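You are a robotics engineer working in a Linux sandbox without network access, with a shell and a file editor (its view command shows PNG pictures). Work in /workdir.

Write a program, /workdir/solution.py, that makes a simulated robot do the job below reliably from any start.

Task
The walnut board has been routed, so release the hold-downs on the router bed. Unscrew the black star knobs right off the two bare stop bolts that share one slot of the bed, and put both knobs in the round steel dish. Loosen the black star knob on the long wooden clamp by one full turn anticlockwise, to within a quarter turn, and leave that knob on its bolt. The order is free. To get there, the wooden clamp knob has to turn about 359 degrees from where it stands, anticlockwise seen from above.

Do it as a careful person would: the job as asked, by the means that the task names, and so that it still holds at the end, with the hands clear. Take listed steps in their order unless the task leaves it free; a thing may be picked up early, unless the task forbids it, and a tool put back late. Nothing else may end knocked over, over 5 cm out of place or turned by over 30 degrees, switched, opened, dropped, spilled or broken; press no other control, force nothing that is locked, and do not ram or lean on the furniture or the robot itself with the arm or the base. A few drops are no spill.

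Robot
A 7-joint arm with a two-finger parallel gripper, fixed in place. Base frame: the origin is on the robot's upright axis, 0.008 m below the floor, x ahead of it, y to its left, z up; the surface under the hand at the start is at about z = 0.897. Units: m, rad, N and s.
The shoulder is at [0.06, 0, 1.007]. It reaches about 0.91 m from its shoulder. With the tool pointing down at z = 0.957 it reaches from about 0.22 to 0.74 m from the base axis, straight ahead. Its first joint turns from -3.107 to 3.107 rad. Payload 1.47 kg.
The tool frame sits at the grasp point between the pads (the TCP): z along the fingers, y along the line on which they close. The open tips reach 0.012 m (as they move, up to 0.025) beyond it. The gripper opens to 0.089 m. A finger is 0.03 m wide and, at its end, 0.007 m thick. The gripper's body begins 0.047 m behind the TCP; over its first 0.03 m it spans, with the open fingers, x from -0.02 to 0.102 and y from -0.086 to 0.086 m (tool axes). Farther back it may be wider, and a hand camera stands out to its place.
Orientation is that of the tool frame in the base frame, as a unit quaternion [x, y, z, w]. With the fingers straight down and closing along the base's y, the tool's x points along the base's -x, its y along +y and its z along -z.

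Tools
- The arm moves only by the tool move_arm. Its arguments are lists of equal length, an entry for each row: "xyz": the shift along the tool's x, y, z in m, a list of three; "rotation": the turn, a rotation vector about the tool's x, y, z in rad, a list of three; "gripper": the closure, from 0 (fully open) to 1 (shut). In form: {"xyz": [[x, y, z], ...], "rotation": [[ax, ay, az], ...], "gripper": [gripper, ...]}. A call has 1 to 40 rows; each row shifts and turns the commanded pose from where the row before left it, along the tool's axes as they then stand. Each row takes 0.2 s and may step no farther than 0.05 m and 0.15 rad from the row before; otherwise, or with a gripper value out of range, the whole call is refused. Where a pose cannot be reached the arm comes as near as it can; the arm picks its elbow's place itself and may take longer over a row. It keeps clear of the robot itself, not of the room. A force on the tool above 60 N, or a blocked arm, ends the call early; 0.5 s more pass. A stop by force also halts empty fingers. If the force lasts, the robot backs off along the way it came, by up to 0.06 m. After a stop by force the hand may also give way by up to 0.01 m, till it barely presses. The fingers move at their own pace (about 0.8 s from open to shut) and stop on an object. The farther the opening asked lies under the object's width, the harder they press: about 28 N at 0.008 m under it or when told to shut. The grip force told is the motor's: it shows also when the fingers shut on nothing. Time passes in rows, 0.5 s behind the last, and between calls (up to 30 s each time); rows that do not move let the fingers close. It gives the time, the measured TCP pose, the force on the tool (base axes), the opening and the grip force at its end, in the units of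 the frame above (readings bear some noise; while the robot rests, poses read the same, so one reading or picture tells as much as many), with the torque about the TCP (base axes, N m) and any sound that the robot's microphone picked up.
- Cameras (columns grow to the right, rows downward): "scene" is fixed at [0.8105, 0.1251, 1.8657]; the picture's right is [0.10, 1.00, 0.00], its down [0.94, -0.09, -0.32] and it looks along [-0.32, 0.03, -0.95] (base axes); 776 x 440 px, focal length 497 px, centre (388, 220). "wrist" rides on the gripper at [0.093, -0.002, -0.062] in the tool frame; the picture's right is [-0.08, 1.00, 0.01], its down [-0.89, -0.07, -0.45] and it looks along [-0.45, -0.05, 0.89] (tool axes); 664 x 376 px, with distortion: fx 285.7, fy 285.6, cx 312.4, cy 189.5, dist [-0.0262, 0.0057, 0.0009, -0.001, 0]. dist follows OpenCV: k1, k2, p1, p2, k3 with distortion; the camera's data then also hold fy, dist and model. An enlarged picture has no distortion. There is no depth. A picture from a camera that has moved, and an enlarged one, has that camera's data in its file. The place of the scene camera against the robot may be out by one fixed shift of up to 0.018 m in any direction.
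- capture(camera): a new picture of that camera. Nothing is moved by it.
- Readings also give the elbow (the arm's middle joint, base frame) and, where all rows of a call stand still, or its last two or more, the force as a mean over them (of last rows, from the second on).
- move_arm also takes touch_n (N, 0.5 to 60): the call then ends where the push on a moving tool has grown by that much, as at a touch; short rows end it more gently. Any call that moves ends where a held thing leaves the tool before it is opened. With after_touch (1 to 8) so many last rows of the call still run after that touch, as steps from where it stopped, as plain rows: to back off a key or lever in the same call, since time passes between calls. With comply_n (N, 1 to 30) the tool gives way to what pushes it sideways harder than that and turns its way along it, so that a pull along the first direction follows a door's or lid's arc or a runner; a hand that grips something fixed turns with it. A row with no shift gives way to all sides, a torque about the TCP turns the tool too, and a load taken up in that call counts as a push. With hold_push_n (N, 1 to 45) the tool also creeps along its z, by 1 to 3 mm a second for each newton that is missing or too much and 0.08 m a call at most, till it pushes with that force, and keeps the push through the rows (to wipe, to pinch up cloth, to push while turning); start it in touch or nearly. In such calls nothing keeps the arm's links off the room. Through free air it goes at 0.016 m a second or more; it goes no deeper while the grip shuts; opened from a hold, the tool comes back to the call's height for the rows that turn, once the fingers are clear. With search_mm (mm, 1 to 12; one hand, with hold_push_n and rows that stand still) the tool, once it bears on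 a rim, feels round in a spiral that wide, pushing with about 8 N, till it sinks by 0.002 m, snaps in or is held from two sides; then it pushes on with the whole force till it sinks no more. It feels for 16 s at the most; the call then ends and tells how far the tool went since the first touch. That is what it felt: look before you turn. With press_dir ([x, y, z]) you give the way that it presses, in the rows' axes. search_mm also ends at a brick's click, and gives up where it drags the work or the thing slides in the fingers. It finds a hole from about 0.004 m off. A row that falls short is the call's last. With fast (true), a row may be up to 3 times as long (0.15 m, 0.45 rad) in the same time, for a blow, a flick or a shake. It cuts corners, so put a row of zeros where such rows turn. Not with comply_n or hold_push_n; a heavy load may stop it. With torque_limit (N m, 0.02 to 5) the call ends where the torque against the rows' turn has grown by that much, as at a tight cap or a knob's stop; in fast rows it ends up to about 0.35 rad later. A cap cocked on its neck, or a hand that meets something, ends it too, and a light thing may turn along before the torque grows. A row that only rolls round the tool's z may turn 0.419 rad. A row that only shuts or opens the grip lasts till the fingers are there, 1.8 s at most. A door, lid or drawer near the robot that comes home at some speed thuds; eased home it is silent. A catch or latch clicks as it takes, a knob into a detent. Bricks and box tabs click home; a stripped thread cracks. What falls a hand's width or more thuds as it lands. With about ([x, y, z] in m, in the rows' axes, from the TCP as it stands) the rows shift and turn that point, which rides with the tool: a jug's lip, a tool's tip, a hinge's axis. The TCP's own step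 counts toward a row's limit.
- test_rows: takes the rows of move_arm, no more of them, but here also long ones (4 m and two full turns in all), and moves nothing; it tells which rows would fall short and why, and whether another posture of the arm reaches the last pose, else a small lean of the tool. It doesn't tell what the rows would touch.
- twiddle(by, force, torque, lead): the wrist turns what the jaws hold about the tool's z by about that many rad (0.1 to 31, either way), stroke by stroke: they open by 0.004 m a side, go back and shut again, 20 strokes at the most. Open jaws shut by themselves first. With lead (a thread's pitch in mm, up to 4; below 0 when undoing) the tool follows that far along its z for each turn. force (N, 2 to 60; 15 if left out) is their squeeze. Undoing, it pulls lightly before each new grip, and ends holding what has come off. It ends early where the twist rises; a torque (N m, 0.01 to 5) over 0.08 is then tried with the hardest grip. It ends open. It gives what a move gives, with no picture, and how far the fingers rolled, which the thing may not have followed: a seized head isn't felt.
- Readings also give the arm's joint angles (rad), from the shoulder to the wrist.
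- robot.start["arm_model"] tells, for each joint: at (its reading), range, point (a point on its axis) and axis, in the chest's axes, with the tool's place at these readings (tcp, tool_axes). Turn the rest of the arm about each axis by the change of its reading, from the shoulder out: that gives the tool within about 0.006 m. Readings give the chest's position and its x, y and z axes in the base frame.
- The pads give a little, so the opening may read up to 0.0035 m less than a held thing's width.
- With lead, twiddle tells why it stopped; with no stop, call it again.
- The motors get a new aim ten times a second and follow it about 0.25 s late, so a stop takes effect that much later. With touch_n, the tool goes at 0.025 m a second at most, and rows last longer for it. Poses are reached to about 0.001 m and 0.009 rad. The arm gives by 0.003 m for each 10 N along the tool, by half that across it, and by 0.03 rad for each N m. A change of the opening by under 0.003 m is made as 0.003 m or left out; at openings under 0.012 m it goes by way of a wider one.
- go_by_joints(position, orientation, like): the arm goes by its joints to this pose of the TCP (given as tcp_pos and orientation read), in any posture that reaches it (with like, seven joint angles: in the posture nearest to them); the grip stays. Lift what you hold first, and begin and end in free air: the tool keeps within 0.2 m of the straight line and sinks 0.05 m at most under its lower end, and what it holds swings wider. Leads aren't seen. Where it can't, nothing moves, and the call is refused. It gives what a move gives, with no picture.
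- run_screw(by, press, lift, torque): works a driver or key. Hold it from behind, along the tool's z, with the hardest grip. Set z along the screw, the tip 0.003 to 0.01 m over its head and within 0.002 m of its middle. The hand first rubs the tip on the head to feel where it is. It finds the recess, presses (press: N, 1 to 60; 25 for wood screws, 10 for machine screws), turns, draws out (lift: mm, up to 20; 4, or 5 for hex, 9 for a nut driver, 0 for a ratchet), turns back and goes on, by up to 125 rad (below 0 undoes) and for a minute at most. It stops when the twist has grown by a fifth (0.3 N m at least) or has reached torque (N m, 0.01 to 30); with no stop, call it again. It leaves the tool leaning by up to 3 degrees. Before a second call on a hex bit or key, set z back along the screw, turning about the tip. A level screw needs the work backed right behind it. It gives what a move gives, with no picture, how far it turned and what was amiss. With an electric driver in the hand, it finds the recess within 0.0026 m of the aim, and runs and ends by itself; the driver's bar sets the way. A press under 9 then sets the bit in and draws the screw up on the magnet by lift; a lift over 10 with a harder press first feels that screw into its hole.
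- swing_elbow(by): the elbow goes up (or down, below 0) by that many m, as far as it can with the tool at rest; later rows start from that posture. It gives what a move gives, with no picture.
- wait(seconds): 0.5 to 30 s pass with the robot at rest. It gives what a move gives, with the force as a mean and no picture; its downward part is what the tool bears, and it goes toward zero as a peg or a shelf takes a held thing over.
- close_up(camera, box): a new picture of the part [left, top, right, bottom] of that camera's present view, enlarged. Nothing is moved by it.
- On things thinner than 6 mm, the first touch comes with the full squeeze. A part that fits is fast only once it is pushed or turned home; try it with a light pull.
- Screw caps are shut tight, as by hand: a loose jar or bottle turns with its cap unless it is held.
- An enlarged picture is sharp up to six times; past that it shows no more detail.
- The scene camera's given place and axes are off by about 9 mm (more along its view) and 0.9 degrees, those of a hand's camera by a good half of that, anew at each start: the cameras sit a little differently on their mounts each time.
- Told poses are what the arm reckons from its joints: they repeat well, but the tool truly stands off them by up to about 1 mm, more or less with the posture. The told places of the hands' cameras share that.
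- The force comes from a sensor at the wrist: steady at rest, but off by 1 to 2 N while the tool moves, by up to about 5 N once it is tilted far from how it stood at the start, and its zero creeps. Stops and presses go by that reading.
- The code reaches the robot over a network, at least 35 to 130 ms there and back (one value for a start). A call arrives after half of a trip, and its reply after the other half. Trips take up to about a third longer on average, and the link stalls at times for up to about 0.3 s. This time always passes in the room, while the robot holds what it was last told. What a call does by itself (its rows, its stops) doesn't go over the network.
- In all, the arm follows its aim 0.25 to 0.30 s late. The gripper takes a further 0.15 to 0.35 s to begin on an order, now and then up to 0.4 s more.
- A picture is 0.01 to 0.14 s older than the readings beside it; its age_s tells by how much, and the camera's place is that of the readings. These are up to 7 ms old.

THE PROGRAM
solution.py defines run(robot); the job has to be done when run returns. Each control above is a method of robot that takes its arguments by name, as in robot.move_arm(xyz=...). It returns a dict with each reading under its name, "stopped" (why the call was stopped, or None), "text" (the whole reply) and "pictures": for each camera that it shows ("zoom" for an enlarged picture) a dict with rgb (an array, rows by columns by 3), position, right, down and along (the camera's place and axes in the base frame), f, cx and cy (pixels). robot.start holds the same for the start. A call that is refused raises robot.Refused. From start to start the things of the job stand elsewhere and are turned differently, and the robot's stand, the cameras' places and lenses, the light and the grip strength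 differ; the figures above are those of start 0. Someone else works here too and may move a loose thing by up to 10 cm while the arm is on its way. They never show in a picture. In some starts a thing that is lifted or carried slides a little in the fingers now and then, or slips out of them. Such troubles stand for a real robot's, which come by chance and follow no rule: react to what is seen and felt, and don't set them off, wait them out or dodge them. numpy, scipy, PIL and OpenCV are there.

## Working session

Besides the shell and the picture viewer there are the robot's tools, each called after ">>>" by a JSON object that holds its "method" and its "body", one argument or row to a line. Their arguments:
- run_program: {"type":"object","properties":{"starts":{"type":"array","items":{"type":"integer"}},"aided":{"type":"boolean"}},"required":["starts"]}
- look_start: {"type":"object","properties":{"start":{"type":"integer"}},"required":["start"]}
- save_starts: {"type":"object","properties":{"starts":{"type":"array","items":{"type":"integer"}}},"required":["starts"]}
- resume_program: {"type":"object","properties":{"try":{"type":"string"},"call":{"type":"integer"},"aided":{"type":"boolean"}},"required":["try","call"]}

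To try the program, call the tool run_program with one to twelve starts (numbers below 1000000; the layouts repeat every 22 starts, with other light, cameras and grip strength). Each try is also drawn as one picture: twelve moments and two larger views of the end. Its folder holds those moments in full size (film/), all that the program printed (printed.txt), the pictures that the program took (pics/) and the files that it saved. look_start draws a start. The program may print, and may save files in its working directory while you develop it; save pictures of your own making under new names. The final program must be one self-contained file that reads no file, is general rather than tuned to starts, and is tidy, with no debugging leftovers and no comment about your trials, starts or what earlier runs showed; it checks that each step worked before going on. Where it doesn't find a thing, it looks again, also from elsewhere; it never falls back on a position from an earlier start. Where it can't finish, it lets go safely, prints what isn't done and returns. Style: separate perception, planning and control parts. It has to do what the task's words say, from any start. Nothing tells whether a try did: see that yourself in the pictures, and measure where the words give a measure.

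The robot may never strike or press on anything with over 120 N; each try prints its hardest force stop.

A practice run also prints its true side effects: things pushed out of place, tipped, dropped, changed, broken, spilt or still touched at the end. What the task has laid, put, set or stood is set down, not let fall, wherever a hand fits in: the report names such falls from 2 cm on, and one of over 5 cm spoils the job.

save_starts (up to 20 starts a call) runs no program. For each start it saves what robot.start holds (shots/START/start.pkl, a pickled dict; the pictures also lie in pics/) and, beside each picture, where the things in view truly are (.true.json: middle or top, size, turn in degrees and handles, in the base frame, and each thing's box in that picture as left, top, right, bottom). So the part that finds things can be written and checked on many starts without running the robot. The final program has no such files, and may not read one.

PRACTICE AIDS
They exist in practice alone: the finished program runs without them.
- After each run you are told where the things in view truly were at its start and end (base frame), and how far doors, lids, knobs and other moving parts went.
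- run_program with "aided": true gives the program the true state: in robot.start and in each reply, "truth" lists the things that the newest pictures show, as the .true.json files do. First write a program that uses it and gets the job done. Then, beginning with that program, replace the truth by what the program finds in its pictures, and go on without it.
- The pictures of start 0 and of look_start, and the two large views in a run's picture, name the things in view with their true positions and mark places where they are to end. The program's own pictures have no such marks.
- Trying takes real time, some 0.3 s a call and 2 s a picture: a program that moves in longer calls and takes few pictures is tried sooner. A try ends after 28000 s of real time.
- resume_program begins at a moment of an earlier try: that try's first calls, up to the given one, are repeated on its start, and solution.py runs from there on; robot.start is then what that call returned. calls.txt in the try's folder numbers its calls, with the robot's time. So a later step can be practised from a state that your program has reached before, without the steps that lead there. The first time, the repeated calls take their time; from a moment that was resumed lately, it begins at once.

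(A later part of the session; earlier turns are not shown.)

View /workdir/dev/m1.png

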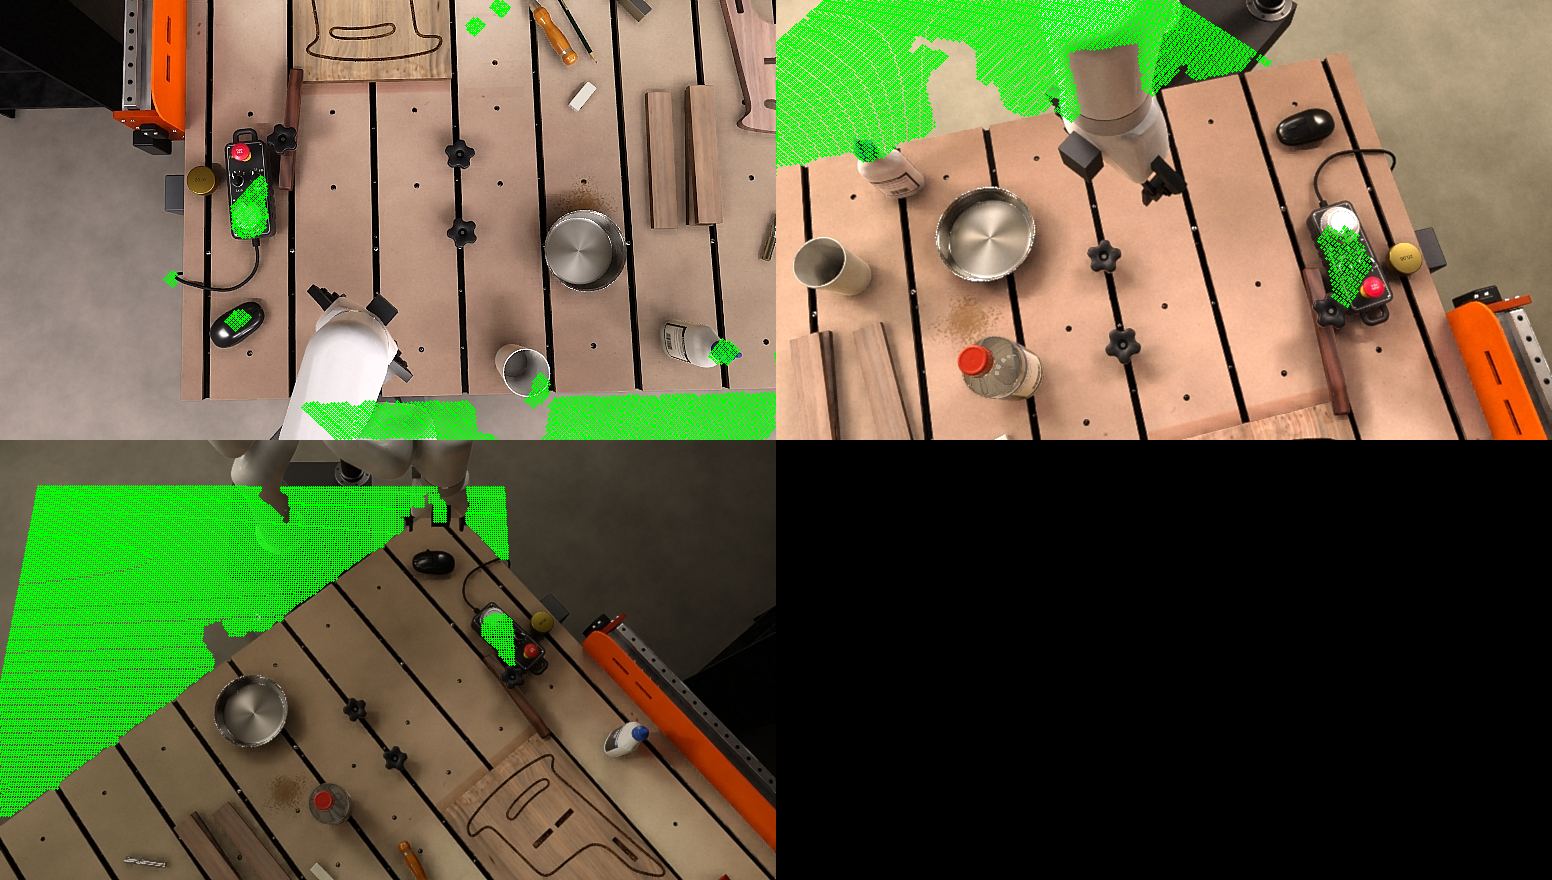

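```bash
cd /workdir && ls . parts dev runs && cat parts/0_head.py parts/1_perception.py
```

```text
.:
dev
parts
pics
runs
shots
solution.py
start0

dev:
base.py
m1.png
m2.png
m3.png
mont.py
ortho_all.py
per0.py
reach.py
shape.py
t1.py
t2.py
t3.py
tab.py
tab2.py
truth.py

parts:
0_head.py
1_perception.py

runs:
003_start3
004_start4
005_start4
006_start13
006_start17
006_start3
006_start5
"""Release the hold-downs on a router bed.

The star knobs of the two stop bolts are unscrewed and set down in the steel
dish, and the star knob of the wooden clamp is loosened by one turn.

  Perception  matches the outlines of knobs and dish in pictures and places them in space.
  Planning    chooses hand poses that are within reach and clear of other things.
  Control     drives the arm and the cameras, and checks each step of the job.

Units are m, rad and N, in the robot's base frame.
"""
from dataclasses import dataclass, replace
from itertools import combinations

import cv2
import numpy as np
from scipy.spatial.transform import Rotation

DEG = np.pi / 180
TURN = 2 * np.pi
LOBE = TURN / 5
UP = np.array([0.0, 0.0, 1.0])


class Trouble(Exception):
    """A step did not work."""


def level(angle):
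    """The level unit vector(s) at this angle from the base's x."""
    return np.stack([np.cos(angle), np.sin(angle), np.zeros_like(angle)], -1)


def bearing(vector):
    return float(np.arctan2(vector[1], vector[0]))


def span(vector):
    """The length of the vector(s) as seen from above."""
    return np.linalg.norm(vector[..., :2], axis=-1)


def wrap(angle, period=TURN):
    return (angle + period / 2) % period - period / 2


def spin(rotation_vector):
    return Rotation.from_rotvec(rotation_vector).as_matrix()


# ======================================================================
# Perception
# ======================================================================

KNOB_RADII = (0.021, 0.033)
DISH_RADII = (0.056, 0.092)
KNOB_TOP = 0.25       # in radii above the middle of a knob's head
KNOB_FOOT = 0.66      # in radii below it
STOP_HEIGHT = 1.25    # of a stop knob's head over the bed, in radii
FAIR_MATCH = 0.36     # the share of an outline that has to lie on edges of the picture
GOOD_MATCH = 0.45


def knob_rings():
    """A five-lobed knob of radius 1 as a stack of rings, one lobe along x."""
    angles = np.arange(0, 360, 4) * DEG
    radii = np.cos(np.outer(angles, [0, 5, 10, 15])) @ [0.884, 0.142, -0.013, -0.013]
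    star = level(angles) * radii[:, None]
    head = [(1, 0), (1, 0.08), (1, 0.16), (0.95, 0.22), (0.86, KNOB_TOP),
            (1, -0.08), (1, -0.16), (0.9, -KNOB_TOP)]
    hub = [(0.36, -0.39), (0.34, -0.53), (0.325, -KNOB_FOOT)]
    return np.array([star * size + z * UP for size, z in head]
                    + [level(angles) * size + z * UP for size, z in hub])


KNOB = knob_rings()
STAR = KNOB[:1]
RIM = level(np.arange(0, 360, 4) * DEG)[None]


@dataclass
class Thing:
    """A knob (by the middle of its head) or the dish (by the middle of its rim)."""
    centre: np.ndarray
    radius: float
    phase: float = 0.0    # the bearing of a lobe; of the highest one on a tipped knob
    tip: float = 0.0      # how far the knob's axis is from upright

    def outline(self, rings):
        """The model's rings at this thing's size and attitude, about its centre."""
        return self.radius * rings @ (spin(self.phase * UP) @ spin([0, -self.tip, 0])).T


@dataclass
class Sighting:
    """A thing in one picture. Its distance is known only as a multiple of its radius."""
    view: "View"
    thing: Thing
    score: float

    @property
    def ray(self):
        return (self.thing.centre - self.view.eye) / self.thing.radius

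    def sized(self, radius):
        """The thing, placed where it has to be if this is its radius."""
        return replace(self.thing, centre=self.view.eye + radius * self.ray, radius=radius)


@dataclass
class Layout:
    stops: list           # the two stop knobs, the one nearer to the dish first
    clamp: Thing
    dish: Thing


class View:
    """A picture with its camera. `mount` corrects the camera's place and axes."""

    def __init__(self, picture, mount=np.zeros(6)):
        axes = np.array([picture[key] for key in ("right", "down", "along")], float)
        self.eye = np.asarray(picture["position"], float) + mount[:3] @ axes
        self.axes = axes @ spin(mount[3:] @ axes).T
        self.rgb = np.asarray(picture["rgb"], np.float32)
        self.size = np.array(self.rgb.shape[1::-1])
        self.focal = np.array([picture["f"], picture.get("fy", picture["f"])])
        self.middle = np.array([picture["cx"], picture["cy"]])
        self.dist = picture.get("dist", np.zeros(5))

    def project(self, points):
        """The points' pixels, and which of them are in the picture."""
        local = (points - self.eye) @ self.axes.T
        depth = np.maximum(local[..., 2], 1e-3)
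        x, y = local[..., 0] / depth, local[..., 1] / depth
        k1, k2, p1, p2, k3 = self.dist
        r2 = x * x + y * y
        gain = 1 + r2 * (k1 + r2 * (k2 + r2 * k3))
        bent = np.stack([x * gain + 2 * p1 * x * y + p2 * (r2 + 2 * x * x),
                         y * gain + 2 * p2 * x * y + p1 * (r2 + 2 * y * y)], -1)
        pixels = bent * self.focal + self.middle
        in_lens = r2 < 1.4 * np.sum((self.size / 2 / self.focal) ** 2)
        return pixels, in_lens & np.all((pixels >= 0) & (pixels <= self.size - 1), -1)

    def colours(self, points):
        """The colours seen at a 2-D array of points, and which of them are in the picture."""
        pixels, seen = self.project(points)
        rgb = cv2.remap(self.rgb, pixels.astype(np.float32), None, cv2.INTER_LINEAR,
                        borderMode=cv2.BORDER_REPLICATE)
        return rgb, seen


def brightness(rgb):
    """Low on black plastic, high on wood."""
    return np.sqrt(rgb[..., 0] / 255)


def warmth(rgb):
    """Low on steel and other colourless things, high on wood, whether lit or shaded."""
    return np.log((rgb[..., 0] + 12) / (rgb[..., 2] + 12))


def level_grid(centre, half, cell):
    steps = np.arange(-int(half / cell), int(half / cell) + 1) * cell
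    x, y = np.meshgrid(steps, steps)
    return centre + np.stack([x, y, np.zeros_like(x)], -1)


class EdgeMap:
    """A view's edges, laid out on a level plane, against which outlines are matched."""

    def __init__(self, view, feature, centre, half, cell, blur):
        self.view, self.centre, self.cell = view, centre, cell
        self.points = level_grid(centre, half, cell)
        rgb, seen = view.colours(self.points)
        sigma = blur / cell
        slope = np.array(np.gradient(cv2.GaussianBlur(feature(rgb), (0, 0), sigma))) * 2.5 * sigma
        seen = cv2.erode(seen.astype(np.uint8), np.ones((2 * int(2 * sigma) + 1,) * 2, np.uint8))
        self.slope = slope * seen / np.hypot(np.hypot(*slope), 0.12)
        # Summed over a silhouette, this gives the slope that points out through its outline.
        self.outflow = (np.gradient(self.slope[0], axis=0)
                        + np.gradient(self.slope[1], axis=1)).astype(np.float32)

    def silhouette(self, rings, thing):
        eye = self.view.eye - thing.centre
        outline = thing.outline(rings)
        flat = (eye[:2] + (outline[..., :2] - eye[:2]) * eye[2] / (eye[2] - outline[..., 2:])) / self.cell
        half = int(np.abs(flat).max()) + 4
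        fine = np.zeros((3 * (2 * half + 1),) * 2, np.uint8)
        for ring in flat:
            cv2.fillPoly(fine, [np.round((3 * (ring + half) + 1) * 16).astype(np.int32)], 255, shift=4)
        return cv2.resize(fine, (2 * half + 1,) * 2, interpolation=cv2.INTER_AREA) / np.float32(255)

    def response(self, rings, thing):
        mask = self.silhouette(rings, thing)
        total = cv2.filter2D(self.outflow, -1, mask, borderType=cv2.BORDER_CONSTANT)
        return total / np.hypot(*np.gradient(mask)).sum()

    def judge(self, rings, thing):
        """A sighting, scored by the share of the outline that runs along edges."""
        mask = self.silhouette(rings, thing)
        normal = -np.array(np.gradient(cv2.GaussianBlur(mask, (0, 0), 0.7)))
        column, row = np.round((thing.centre - self.points[0, 0])[:2] / self.cell).astype(int)
        margin = (len(mask) // 2,) * 2
        slope = np.pad(self.slope, ((0, 0), margin, margin))[:, row:row + len(mask), column:column + len(mask)]
        length, strength = np.hypot(*normal), np.hypot(*slope)
        cosine = np.maximum((slope * normal).sum(0), 0) / (strength * length + 1e-9)
        return Sighting(self.view, thing, float((length * strength * cosine ** 8).sum() / length.sum()))

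    def match(self, rings, guesses, within, count=1):
        """Slide each guess up to `within` from the centre; the best sightings come first."""
        best = np.full(self.outflow.shape, -1, np.float32)
        choice = np.zeros(best.shape, int)
        for index, guess in enumerate(guesses):
            response = self.response(rings, guess)
            choice[response > best] = index
            best = np.maximum(best, response)
        best[span(self.points - self.centre) > within] = -2
        found = []
        for _ in range(count):
            peak = np.unravel_index(best.argmax(), best.shape)
            if best[peak] < -1:
                break
            found.append(self.judge(rings, replace(guesses[choice[peak]], centre=self.points[peak].copy())))
            best[span(self.points - self.points[peak]) < 0.025] = -2
        return sorted(found, key=lambda sighting: -sighting.score)

    def polish(self, rings, thing, within, turns):
        """Improve a guess's size, turn and place in ever smaller steps."""
        for step in (1, 0.5, 0.25, 0.125):
            guesses = [replace(thing, radius=thing.radius * (1 + step * grow), phase=thing.phase + step * turn)
                       for grow in (-0.02, 0, 0.02) for turn in turns]
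            sighting = self.match(rings, guesses, within)[0]
            thing = sighting.thing
        return sighting


def spot_knobs(view, centre, within):
    """All upright knobs seen from afar around this point."""
    edges = EdgeMap(view, brightness, centre, within + 0.04, 0.0015, 0.0013)
    guesses = [Thing(centre, radius, phase)
               for radius in np.geomspace(0.02, 0.038, 10) for phase in np.arange(8) * LOBE / 8]
    return [s for s in edges.match(STAR, guesses, within, 20) if s.score > FAIR_MATCH]


def spot_dishes(view, centre, within, radii=np.geomspace(0.055, 0.1, 24)):
    """All round, colourless things of about the dish's size around this point."""
    edges = EdgeMap(view, warmth, centre, within + 0.1, 0.002, 0.002)
    rough = edges.match(RIM, [Thing(centre, radius) for radius in radii], within, 4)
    fine = [EdgeMap(view, warmth, s.thing.centre, 0.12, 0.0008, 0.0015).polish(RIM, s.thing, 0.005, [0])
            for s in rough]
    return sorted((s for s in fine if s.score > FAIR_MATCH), key=lambda s: -s.score)


def fit_knob(view, guess):
    """The knob near `guess` in a close view, or None."""
    edges = EdgeMap(view, brightness, guess.centre, 0.075, 0.0008, 0.001)
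    guesses = [Thing(guess.centre, guess.radius * size, phase)
               for size in np.geomspace(0.85, 1.18, 7) for phase in np.arange(9) * LOBE / 9]
    rough = edges.match(KNOB, guesses, 0.025)[0].thing
    edges = EdgeMap(view, brightness, rough.centre, 0.05, 0.00025, 0.0005)
    sighting = edges.polish(KNOB, rough, 0.003, [-3 * DEG, 0, 3 * DEG])
    return sighting if sighting.score > GOOD_MATCH else None


def sight_equations(sighting, across, along):
    """Weighted linear equations for a thing's centre and radius and for the camera's mount."""
    view, ray = sighting.view, sighting.ray
    lengthwise = np.outer(ray, ray) / (ray @ ray)
    weight = (np.eye(3) - lengthwise) / across + lengthwise / along
    swing = np.cross(ray * sighting.thing.radius, view.axes).T
    return weight @ np.column_stack([np.eye(3), -ray, -view.axes.T, swing]), weight @ view.eye


def locate(sightings, across, along, mount_error=(1e-6, 1e-6)):
    """The thing that explains these sightings, the mount's correction, and the worst misfit.

    `across` and `along` are a sighting's errors across and along its line of sight;
    `mount_error` is how far the camera's place and axes may be off.
    """
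    rows, values = zip(*(sight_equations(s, across, along) for s in sightings))
    belief = np.hstack([np.zeros((6, 4)), np.diag(1 / np.repeat(mount_error, 3))])
    matrix, values = np.vstack([*rows, belief]), np.hstack([*values, np.zeros(6)])
    answer = np.linalg.lstsq(matrix, values, rcond=None)[0]
    phase = np.angle(sum(np.exp(5j * s.thing.phase) for s in sightings)) / 5
    return Thing(answer[:3], answer[3], phase), answer[4:], np.abs(matrix @ answer - values).max()


def gather(sightings, radii):
    """The things that far views from at least two places agree on, the surest first."""
    def agreed(group):
        thing, _, misfit = locate(group, 0.003, 0.025)
        alike = all(abs(wrap(s.thing.phase - thing.phase, LOBE)) < 10 * DEG for s in group)
        apart = all(span(a.view.eye - b.view.eye) > 0.04 for a, b in combinations(group, 2))
        return thing if alike and apart and misfit < 2.5 and radii[0] < thing.radius < radii[1] else None

    groups = []
    for pair in combinations(sightings, 2):
        if max(s.score for s in pair) > GOOD_MATCH and agreed(pair):
            group = list(pair)
            for other in sightings:
                if agreed(group + [other]):
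                    group.append(other)
            groups.append(group)
    things = []
    for group in sorted(groups, key=lambda group: -sum(s.score for s in group)):
        thing = agreed(group)
        if all(span(thing.centre - other.centre) > 1.5 * thing.radius for other in things):
            things.append(thing)
    return things


def bed_height(stop):
    return stop.centre[2] - STOP_HEIGHT * stop.radius


def share_slot(views, a, b):
    """Whether two knobs stand equally high with a dark slot running from one to the other."""
    if abs(a.centre[2] - b.centre[2]) > 0.018:
        return False
    aside = level(bearing(b.centre - a.centre) + TURN / 4)
    line = a.centre + np.linspace(0.35, 0.65, 15)[:, None] * (b.centre - a.centre)
    points = line + np.linspace(-0.03, 0.03, 41)[:, None, None] * aside
    points[..., 2] = bed_height(a)
    for view in views:
        rgb, seen = view.colours(points)
        lanes = np.percentile(brightness(rgb), 75, axis=1)
        if seen.all() and lanes[12:29].min() < 0.65 * np.median(lanes):
            return True
    return False


def identify(views, knobs, dishes):
    """Give the things their roles, or None. The clamp's knob stands higher than the stops'."""
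    for pair in combinations(knobs, 2):
        if dishes and share_slot(views, *pair):
            height = max(knob.centre[2] for knob in pair)
            raised = [knob for knob in knobs if 0.012 < knob.centre[2] - height < 0.08]
            if raised:
                clamp = min(raised, key=lambda knob: span(knob.centre - pair[0].centre))
                stops = sorted(pair, key=lambda knob: span(knob.centre - dishes[0].centre))
                return Layout(stops, clamp, dishes[0])
    return None


def find_clutter(views, layout):
    """Points of the bed where no view shows bare wood, so that something may stand there."""
    centre = layout.dish.centre.copy()
    centre[2] = bed_height(layout.stops[0])
    points = level_grid(centre, 0.55, 0.005)
    near_stops = span(points - layout.stops[0].centre) < 0.15
    bare, covered = np.zeros((2, *points.shape[:2]), bool)
    for view in views:
        rgb, seen = view.colours(points)
        if (seen & near_stops).sum() > 500:
            wood = warmth(rgb) > np.median(warmth(rgb)[seen & near_stops]) - 0.12
            hidden = cv2.medianBlur((seen & ~wood).astype(np.uint8), 3).astype(bool)
            bare |= seen & ~hidden
            covered |= hidden
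    for thing in (layout.dish, *layout.stops):
        bare |= span(points - thing.centre) < thing.radius + 0.015
    solid = cv2.morphologyEx((covered & ~bare).astype(np.uint8), cv2.MORPH_OPEN, np.ones((5, 5), np.uint8))
    return points[solid > 0]
```

```bash
cd /workdir && cat dev/base.py dev/truth.py dev/mont.py dev/t3.py && cat solution.py | sed -n '/^def run/,$p'
```

```text
import numpy as np, pickle, cv2
from scipy.spatial.transform import Rotation as Rot
UP=np.array([0,0,1.]); D=np.radians
def level(a): return np.array([np.cos(a),np.sin(a),0.])
def az(v): return np.arctan2(v[1],v[0])
def wrap(a,p=2*np.pi): return (a+p/2)%p-p/2
def hand(heading, lean=0.0):
    h=level(heading)
    x=np.cos(lean)*h+np.sin(lean)*UP; z=np.sin(lean)*h-np.cos(lean)*UP
    return np.stack([x,np.cross(z,x),z],1)
SH=np.array([0.06,0,1.007])
def spare(p,heading,lean):
    z=hand(heading,lean)[:,2];v=p-0.247*z-SH;ax=v@z
    return 0.6488-np.hypot(ax,np.linalg.norm(v-ax*z)-0.076)
class Arm:
    def __init__(s,robot):
        s.robot=robot; s.T={}; s.take(robot.start); s.cp,s.cR=s.p.copy(),s.R.copy(); s.g=0.0
        rad=az(s.p-SH);s.h=rad+wrap(az(s.R[:,0])-rad);s.l=0.0;s.shots=[]
    def take(s,r):
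        for t in r.get('truth',[]): s.T[t['name']]=t
        if 'tcp_pos' in r:
            s.r=r; s.p=np.array(r['tcp_pos']); s.R=Rot.from_quat(r['orientation']).as_matrix()
        return r
    def log(s,tag):
        r=s.r
        print(tag,'t',r['time_s'],'p',r['tcp_pos'],'err',np.round((s.p-s.cp)*1e3,1),np.round(np.degrees(Rot.from_matrix(s.R@s.cR.T).as_rotvec()),1),'F',r['wrist_force'],'T',r['torque'][2],'w',r['width'],'ff',r['finger_force'],'j',r['joint angles'],(r['stopped'] or '')[:40])
    def go(s,p=None,h=None,l=None,g=None,step=0.03,turn=0.14,still=0,**kw):
        p=s.cp if p is None else np.array(p,float); h=s.h if h is None else h; l=s.l if l is None else l
        if g is not None: s.g=g
        n=max(1,int(np.ceil(max(np.linalg.norm(p-s.cp)/step,np.hypot(h-s.h,l-s.l)/turn))))
        xyz=[];rot=[];p0=s.cp.copy()
        for t in np.arange(1,n+1)/n:
            d=np.round(s.cR.T@(p0+t*(p-p0)-s.cp),4);rv=np.round(Rot.from_matrix(s.cR.T@hand(s.h+t*(h-s.h),s.l+t*(l-s.l))).as_rotvec(),4)
            s.cp=s.cp+s.cR@d;s.cR=s.cR@Rot.from_rotvec(rv).as_matrix();xyz.append(d.tolist());rot.append(rv.tolist())
        xyz+=[[0,0,0]]*still;rot+=[[0,0,0]]*still
        s.h,s.l=h,l
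        r=s.take(s.robot.move_arm(xyz=xyz,rotation=rot,gripper=[s.g]*len(xyz),**kw))
        if r['stopped']:
            u=(p-p0)/max(1e-9,np.linalg.norm(p-p0));s.cp=p0+u*((s.p-p0)@u)
        return r
    def shot(s,tag,cam='wrist',P=None,half=0.045):
        r=s.robot.capture(camera=cam) if P is None else zoom(s.robot,s,P,half,cam)
        s.take(r)
        pic=dict(list(r['pictures'].values())[0]);pic['rgb']=cv2.imencode('.png',pic['rgb'])[1]
        s.shots.append(dict(tag=tag,cam=cam,pic=pic,p=s.p,R=s.R,truth=dict(s.T),w=s.r['width']))
    def save(s): pickle.dump(s.shots,open('shots.pkl','wb'))
def zoom(robot,arm,P,half,cam='wrist'):
    w=robot.start['pictures'][cam];R0=Rot.from_quat(robot.start['orientation']).as_matrix()
    M=arm.R@R0.T if cam=='wrist' else np.eye(3)
    pos=arm.p+M@(w['position']-robot.start['tcp_pos']) if cam=='wrist' else w['position'];d=np.array(P)-pos
    z=d@(M@w['along']);u=w['cx']+w['f']*(d@(M@w['right']))/z;v=w['cy']+w['f']*(d@(M@w['down']))/z
    h=half/z*w['f'];H,W=w['rgb'].shape[:2]
    return robot.close_up(camera=cam,box=[int(max(0,u-h)),int(max(0,v-h)),int(min(W-1,u+h)),int(min(H-1,v+h))])
import pickle,json,numpy as np,glob
def starts(): return sorted(int(p.split('/')[-1]) for p in glob.glob('/workdir/shots/*'))
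def load(i): return pickle.load(open(f'/workdir/shots/{i}/start.pkl','rb'))
def truth(i):
    T={}
    for j in starts():
        if j%22==i%22:
            for c in('scene','wrist'):
                for t in json.load(open(f'/workdir/shots/{j}/pics/000_{c}.true.json'))['things']: T.setdefault(t['name'],t)
    return T
import cv2
def shots(run):
    S=pickle.load(open(glob.glob(f'/workdir/runs/{run}/**/shots.pkl',recursive=True)[0],'rb'))
    for s in S: s['pic']['rgb']=cv2.imdecode(s['pic']['rgb'],1)
    return S
import cv2,sys,numpy as np
def mont(ims,cols,out):
    h=max(i.shape[0] for i in ims); w=max(i.shape[1] for i in ims)
    rows=(len(ims)+cols-1)//cols
    M=np.zeros((rows*h,cols*w,3),np.uint8)
    for k,i in enumerate(ims):
        if i.ndim==2: i=cv2.cvtColor(i,cv2.COLOR_GRAY2BGR)
        M[k//cols*h:k//cols*h+i.shape[0],k%cols*w:k%cols*w+i.shape[1]]=i
    cv2.imwrite(out,M)
if __name__=='__main__':
    mont([cv2.imread(f) for f in sys.argv[3:]],int(sys.argv[2]),sys.argv[1])
from truth import *
from mont import mont
exec(open('../parts/0_head.py').read()+open('../parts/1_perception.py').read())
import time
ims=[]
for run in(3,5,13):
    S=shots(f'006_start{run}');T=truth(run);st=load(run);t=time.time()
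    V=[View(s['pic']) for s in S if s['tag']=='survey'];K=[];Ds=[]
    for v in V:
        c=v.eye.copy();c[2]=st['tcp_pos'][2]-0.24
        K+=spot_knobs(v,c,0.45);Ds+=spot_dishes(v,c,0.45)
    ks=gather(K,KNOB_RADII);ds=gather(Ds,DISH_RADII);L=identify(V,ks,ds);print(run,len(ks),len(ds),time.time()-t,[round(s.score,2) for s in Ds])
    d=T['knob dish'];dc=np.array(d['centre']);dc[2]=d['foot_top_z'][1]
    for th,tr in((L.stops[0],T['front stop knob']['handles'][0]),(L.stops[1],T['rear stop knob']['handles'][0]),(L.clamp,T['wooden clamp knob']['handles'][0]),(L.dish,dc)):
        print('  ',np.round((th.centre-tr)*1e3,1),round(th.radius*1e3,1))
    print(d['size'])
    C=find_clutter(V+[View(st['pictures']['scene'])],L)
    v=View(st['pictures']['scene']);im=v.rgb[...,::-1].astype('u1').copy()
    for p in v.project(C)[0]: cv2.circle(im,tuple(map(int,p)),1,(0,255,0),-1)
    ims.append(im)
    for s in S:
        if s['tag']=='dish':
            r=spot_dishes(View(s['pic']),dc,0.15,L.dish.radius*np.geomspace(0.9,1.11,9))
            print('    ',[(round(x.score,2),np.round((x.thing.centre-dc)[:2]*1e3,1).tolist(),round(float(x.thing.radius)*1e3,1)) for x in r])
mont(ims,2,'m1.png')
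def run(robot):
    a=Arm(robot)
    z=a.p[2]+0.08
    a.go(a.p+0.08*UP)
    mid=az((np.array(a.T['knob dish']['centre'])+a.T['wooden clamp knob']['centre'])/2-SH)
    for d in(15,0,-15):
        p=SH+0.42*level(mid+D(d));p[2]=z
        a.go(p,mid+D(d),D(38),still=1);a.log('survey');a.shot('survey')
    a.shot('scene','scene')
    T=a.T;bed=T['knob dish']['foot_top_z'][0]
    c=np.array(T['wooden clamp knob']['centre'])+0.012*UP
    def knob(n):
        k=np.array(T[n+' stop bolt']['centre'] if n+' stop bolt' in T else T[n+' stop knob']['handles'][0]);k[2]=bed+0.64*(c[2]-0.012-bed);return k
    f=knob('front');r=knob('rear');sl=az(r-f)
    p=(f+c)/2;p[2]=bed+0.3;p[:2]=(SH+0.45*level(az(p-SH)))[:2]
    a.go(p,sl,D(20))
    a.go(f+0.11*UP,sl,0)
    for name,k in(('front',f),('rear',r),('clamp',c)):
        rad=az(k-SH)
        if spare(k+0.1*UP,rad,0)>0.02:
            views=[(0.1,sl,0),(0.03,sl,D(22)),(0.035,sl+D(70),0),(0.1,sl+D(120),0),(0.035,sl+D(120),0)]
        else:
            lean=next(D(l) for l in range(0,50,2) if spare(k+0.08*UP,rad+D(36),D(l))>0.02)
            views=[(0.08,rad,lean),(0.03,rad-D(30),lean),(0.03,rad+D(36),lean)]
        a.go(k+views[0][0]*UP,views[0][1],views[0][2])
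        for dz,h,l in views:
            a.go(k+dz*UP,h,l,still=1);a.log(name);a.shot(name,P=k-0.007*UP,half=0.05)
        a.go(k+0.08*UP)
    a.go(f+0.12*UP,sl+D(60),0)
    a.shot('scene','scene')
    d=np.array(T['knob dish']['centre']);d[2]=T['knob dish']['foot_top_z'][1]
    a.shot('dishzoom','scene',d,0.13)
    h=az(f-d)
    a.go(f+0.05*UP,h,0);a.shot('dish')
    for off,dz in((0.07,0.045),(0,0.1),(0.026,0.04),(-0.026,0.04)):
        a.go(d+off*level(h)+dz*UP,g=0.45,still=2);a.log('dish');a.shot('dish')
    a.go(g=1.0)
    for off in(0,0.025,0.036,0.042):
        q=d+off*level(h+np.pi/2)
        a.go(q+0.032*UP);a.go(q-0.025*UP,step=0.002,touch_n=2.0)
        print('probe',off,'tip above bed %.4f'%(a.p[2]-0.025-bed),a.r['wrist_force'],a.T['knob dish']['size'])
        a.go(q+0.032*UP)
    a.go(d+0.1*UP,g=0.0);a.shot('dish')
    a.save()
```

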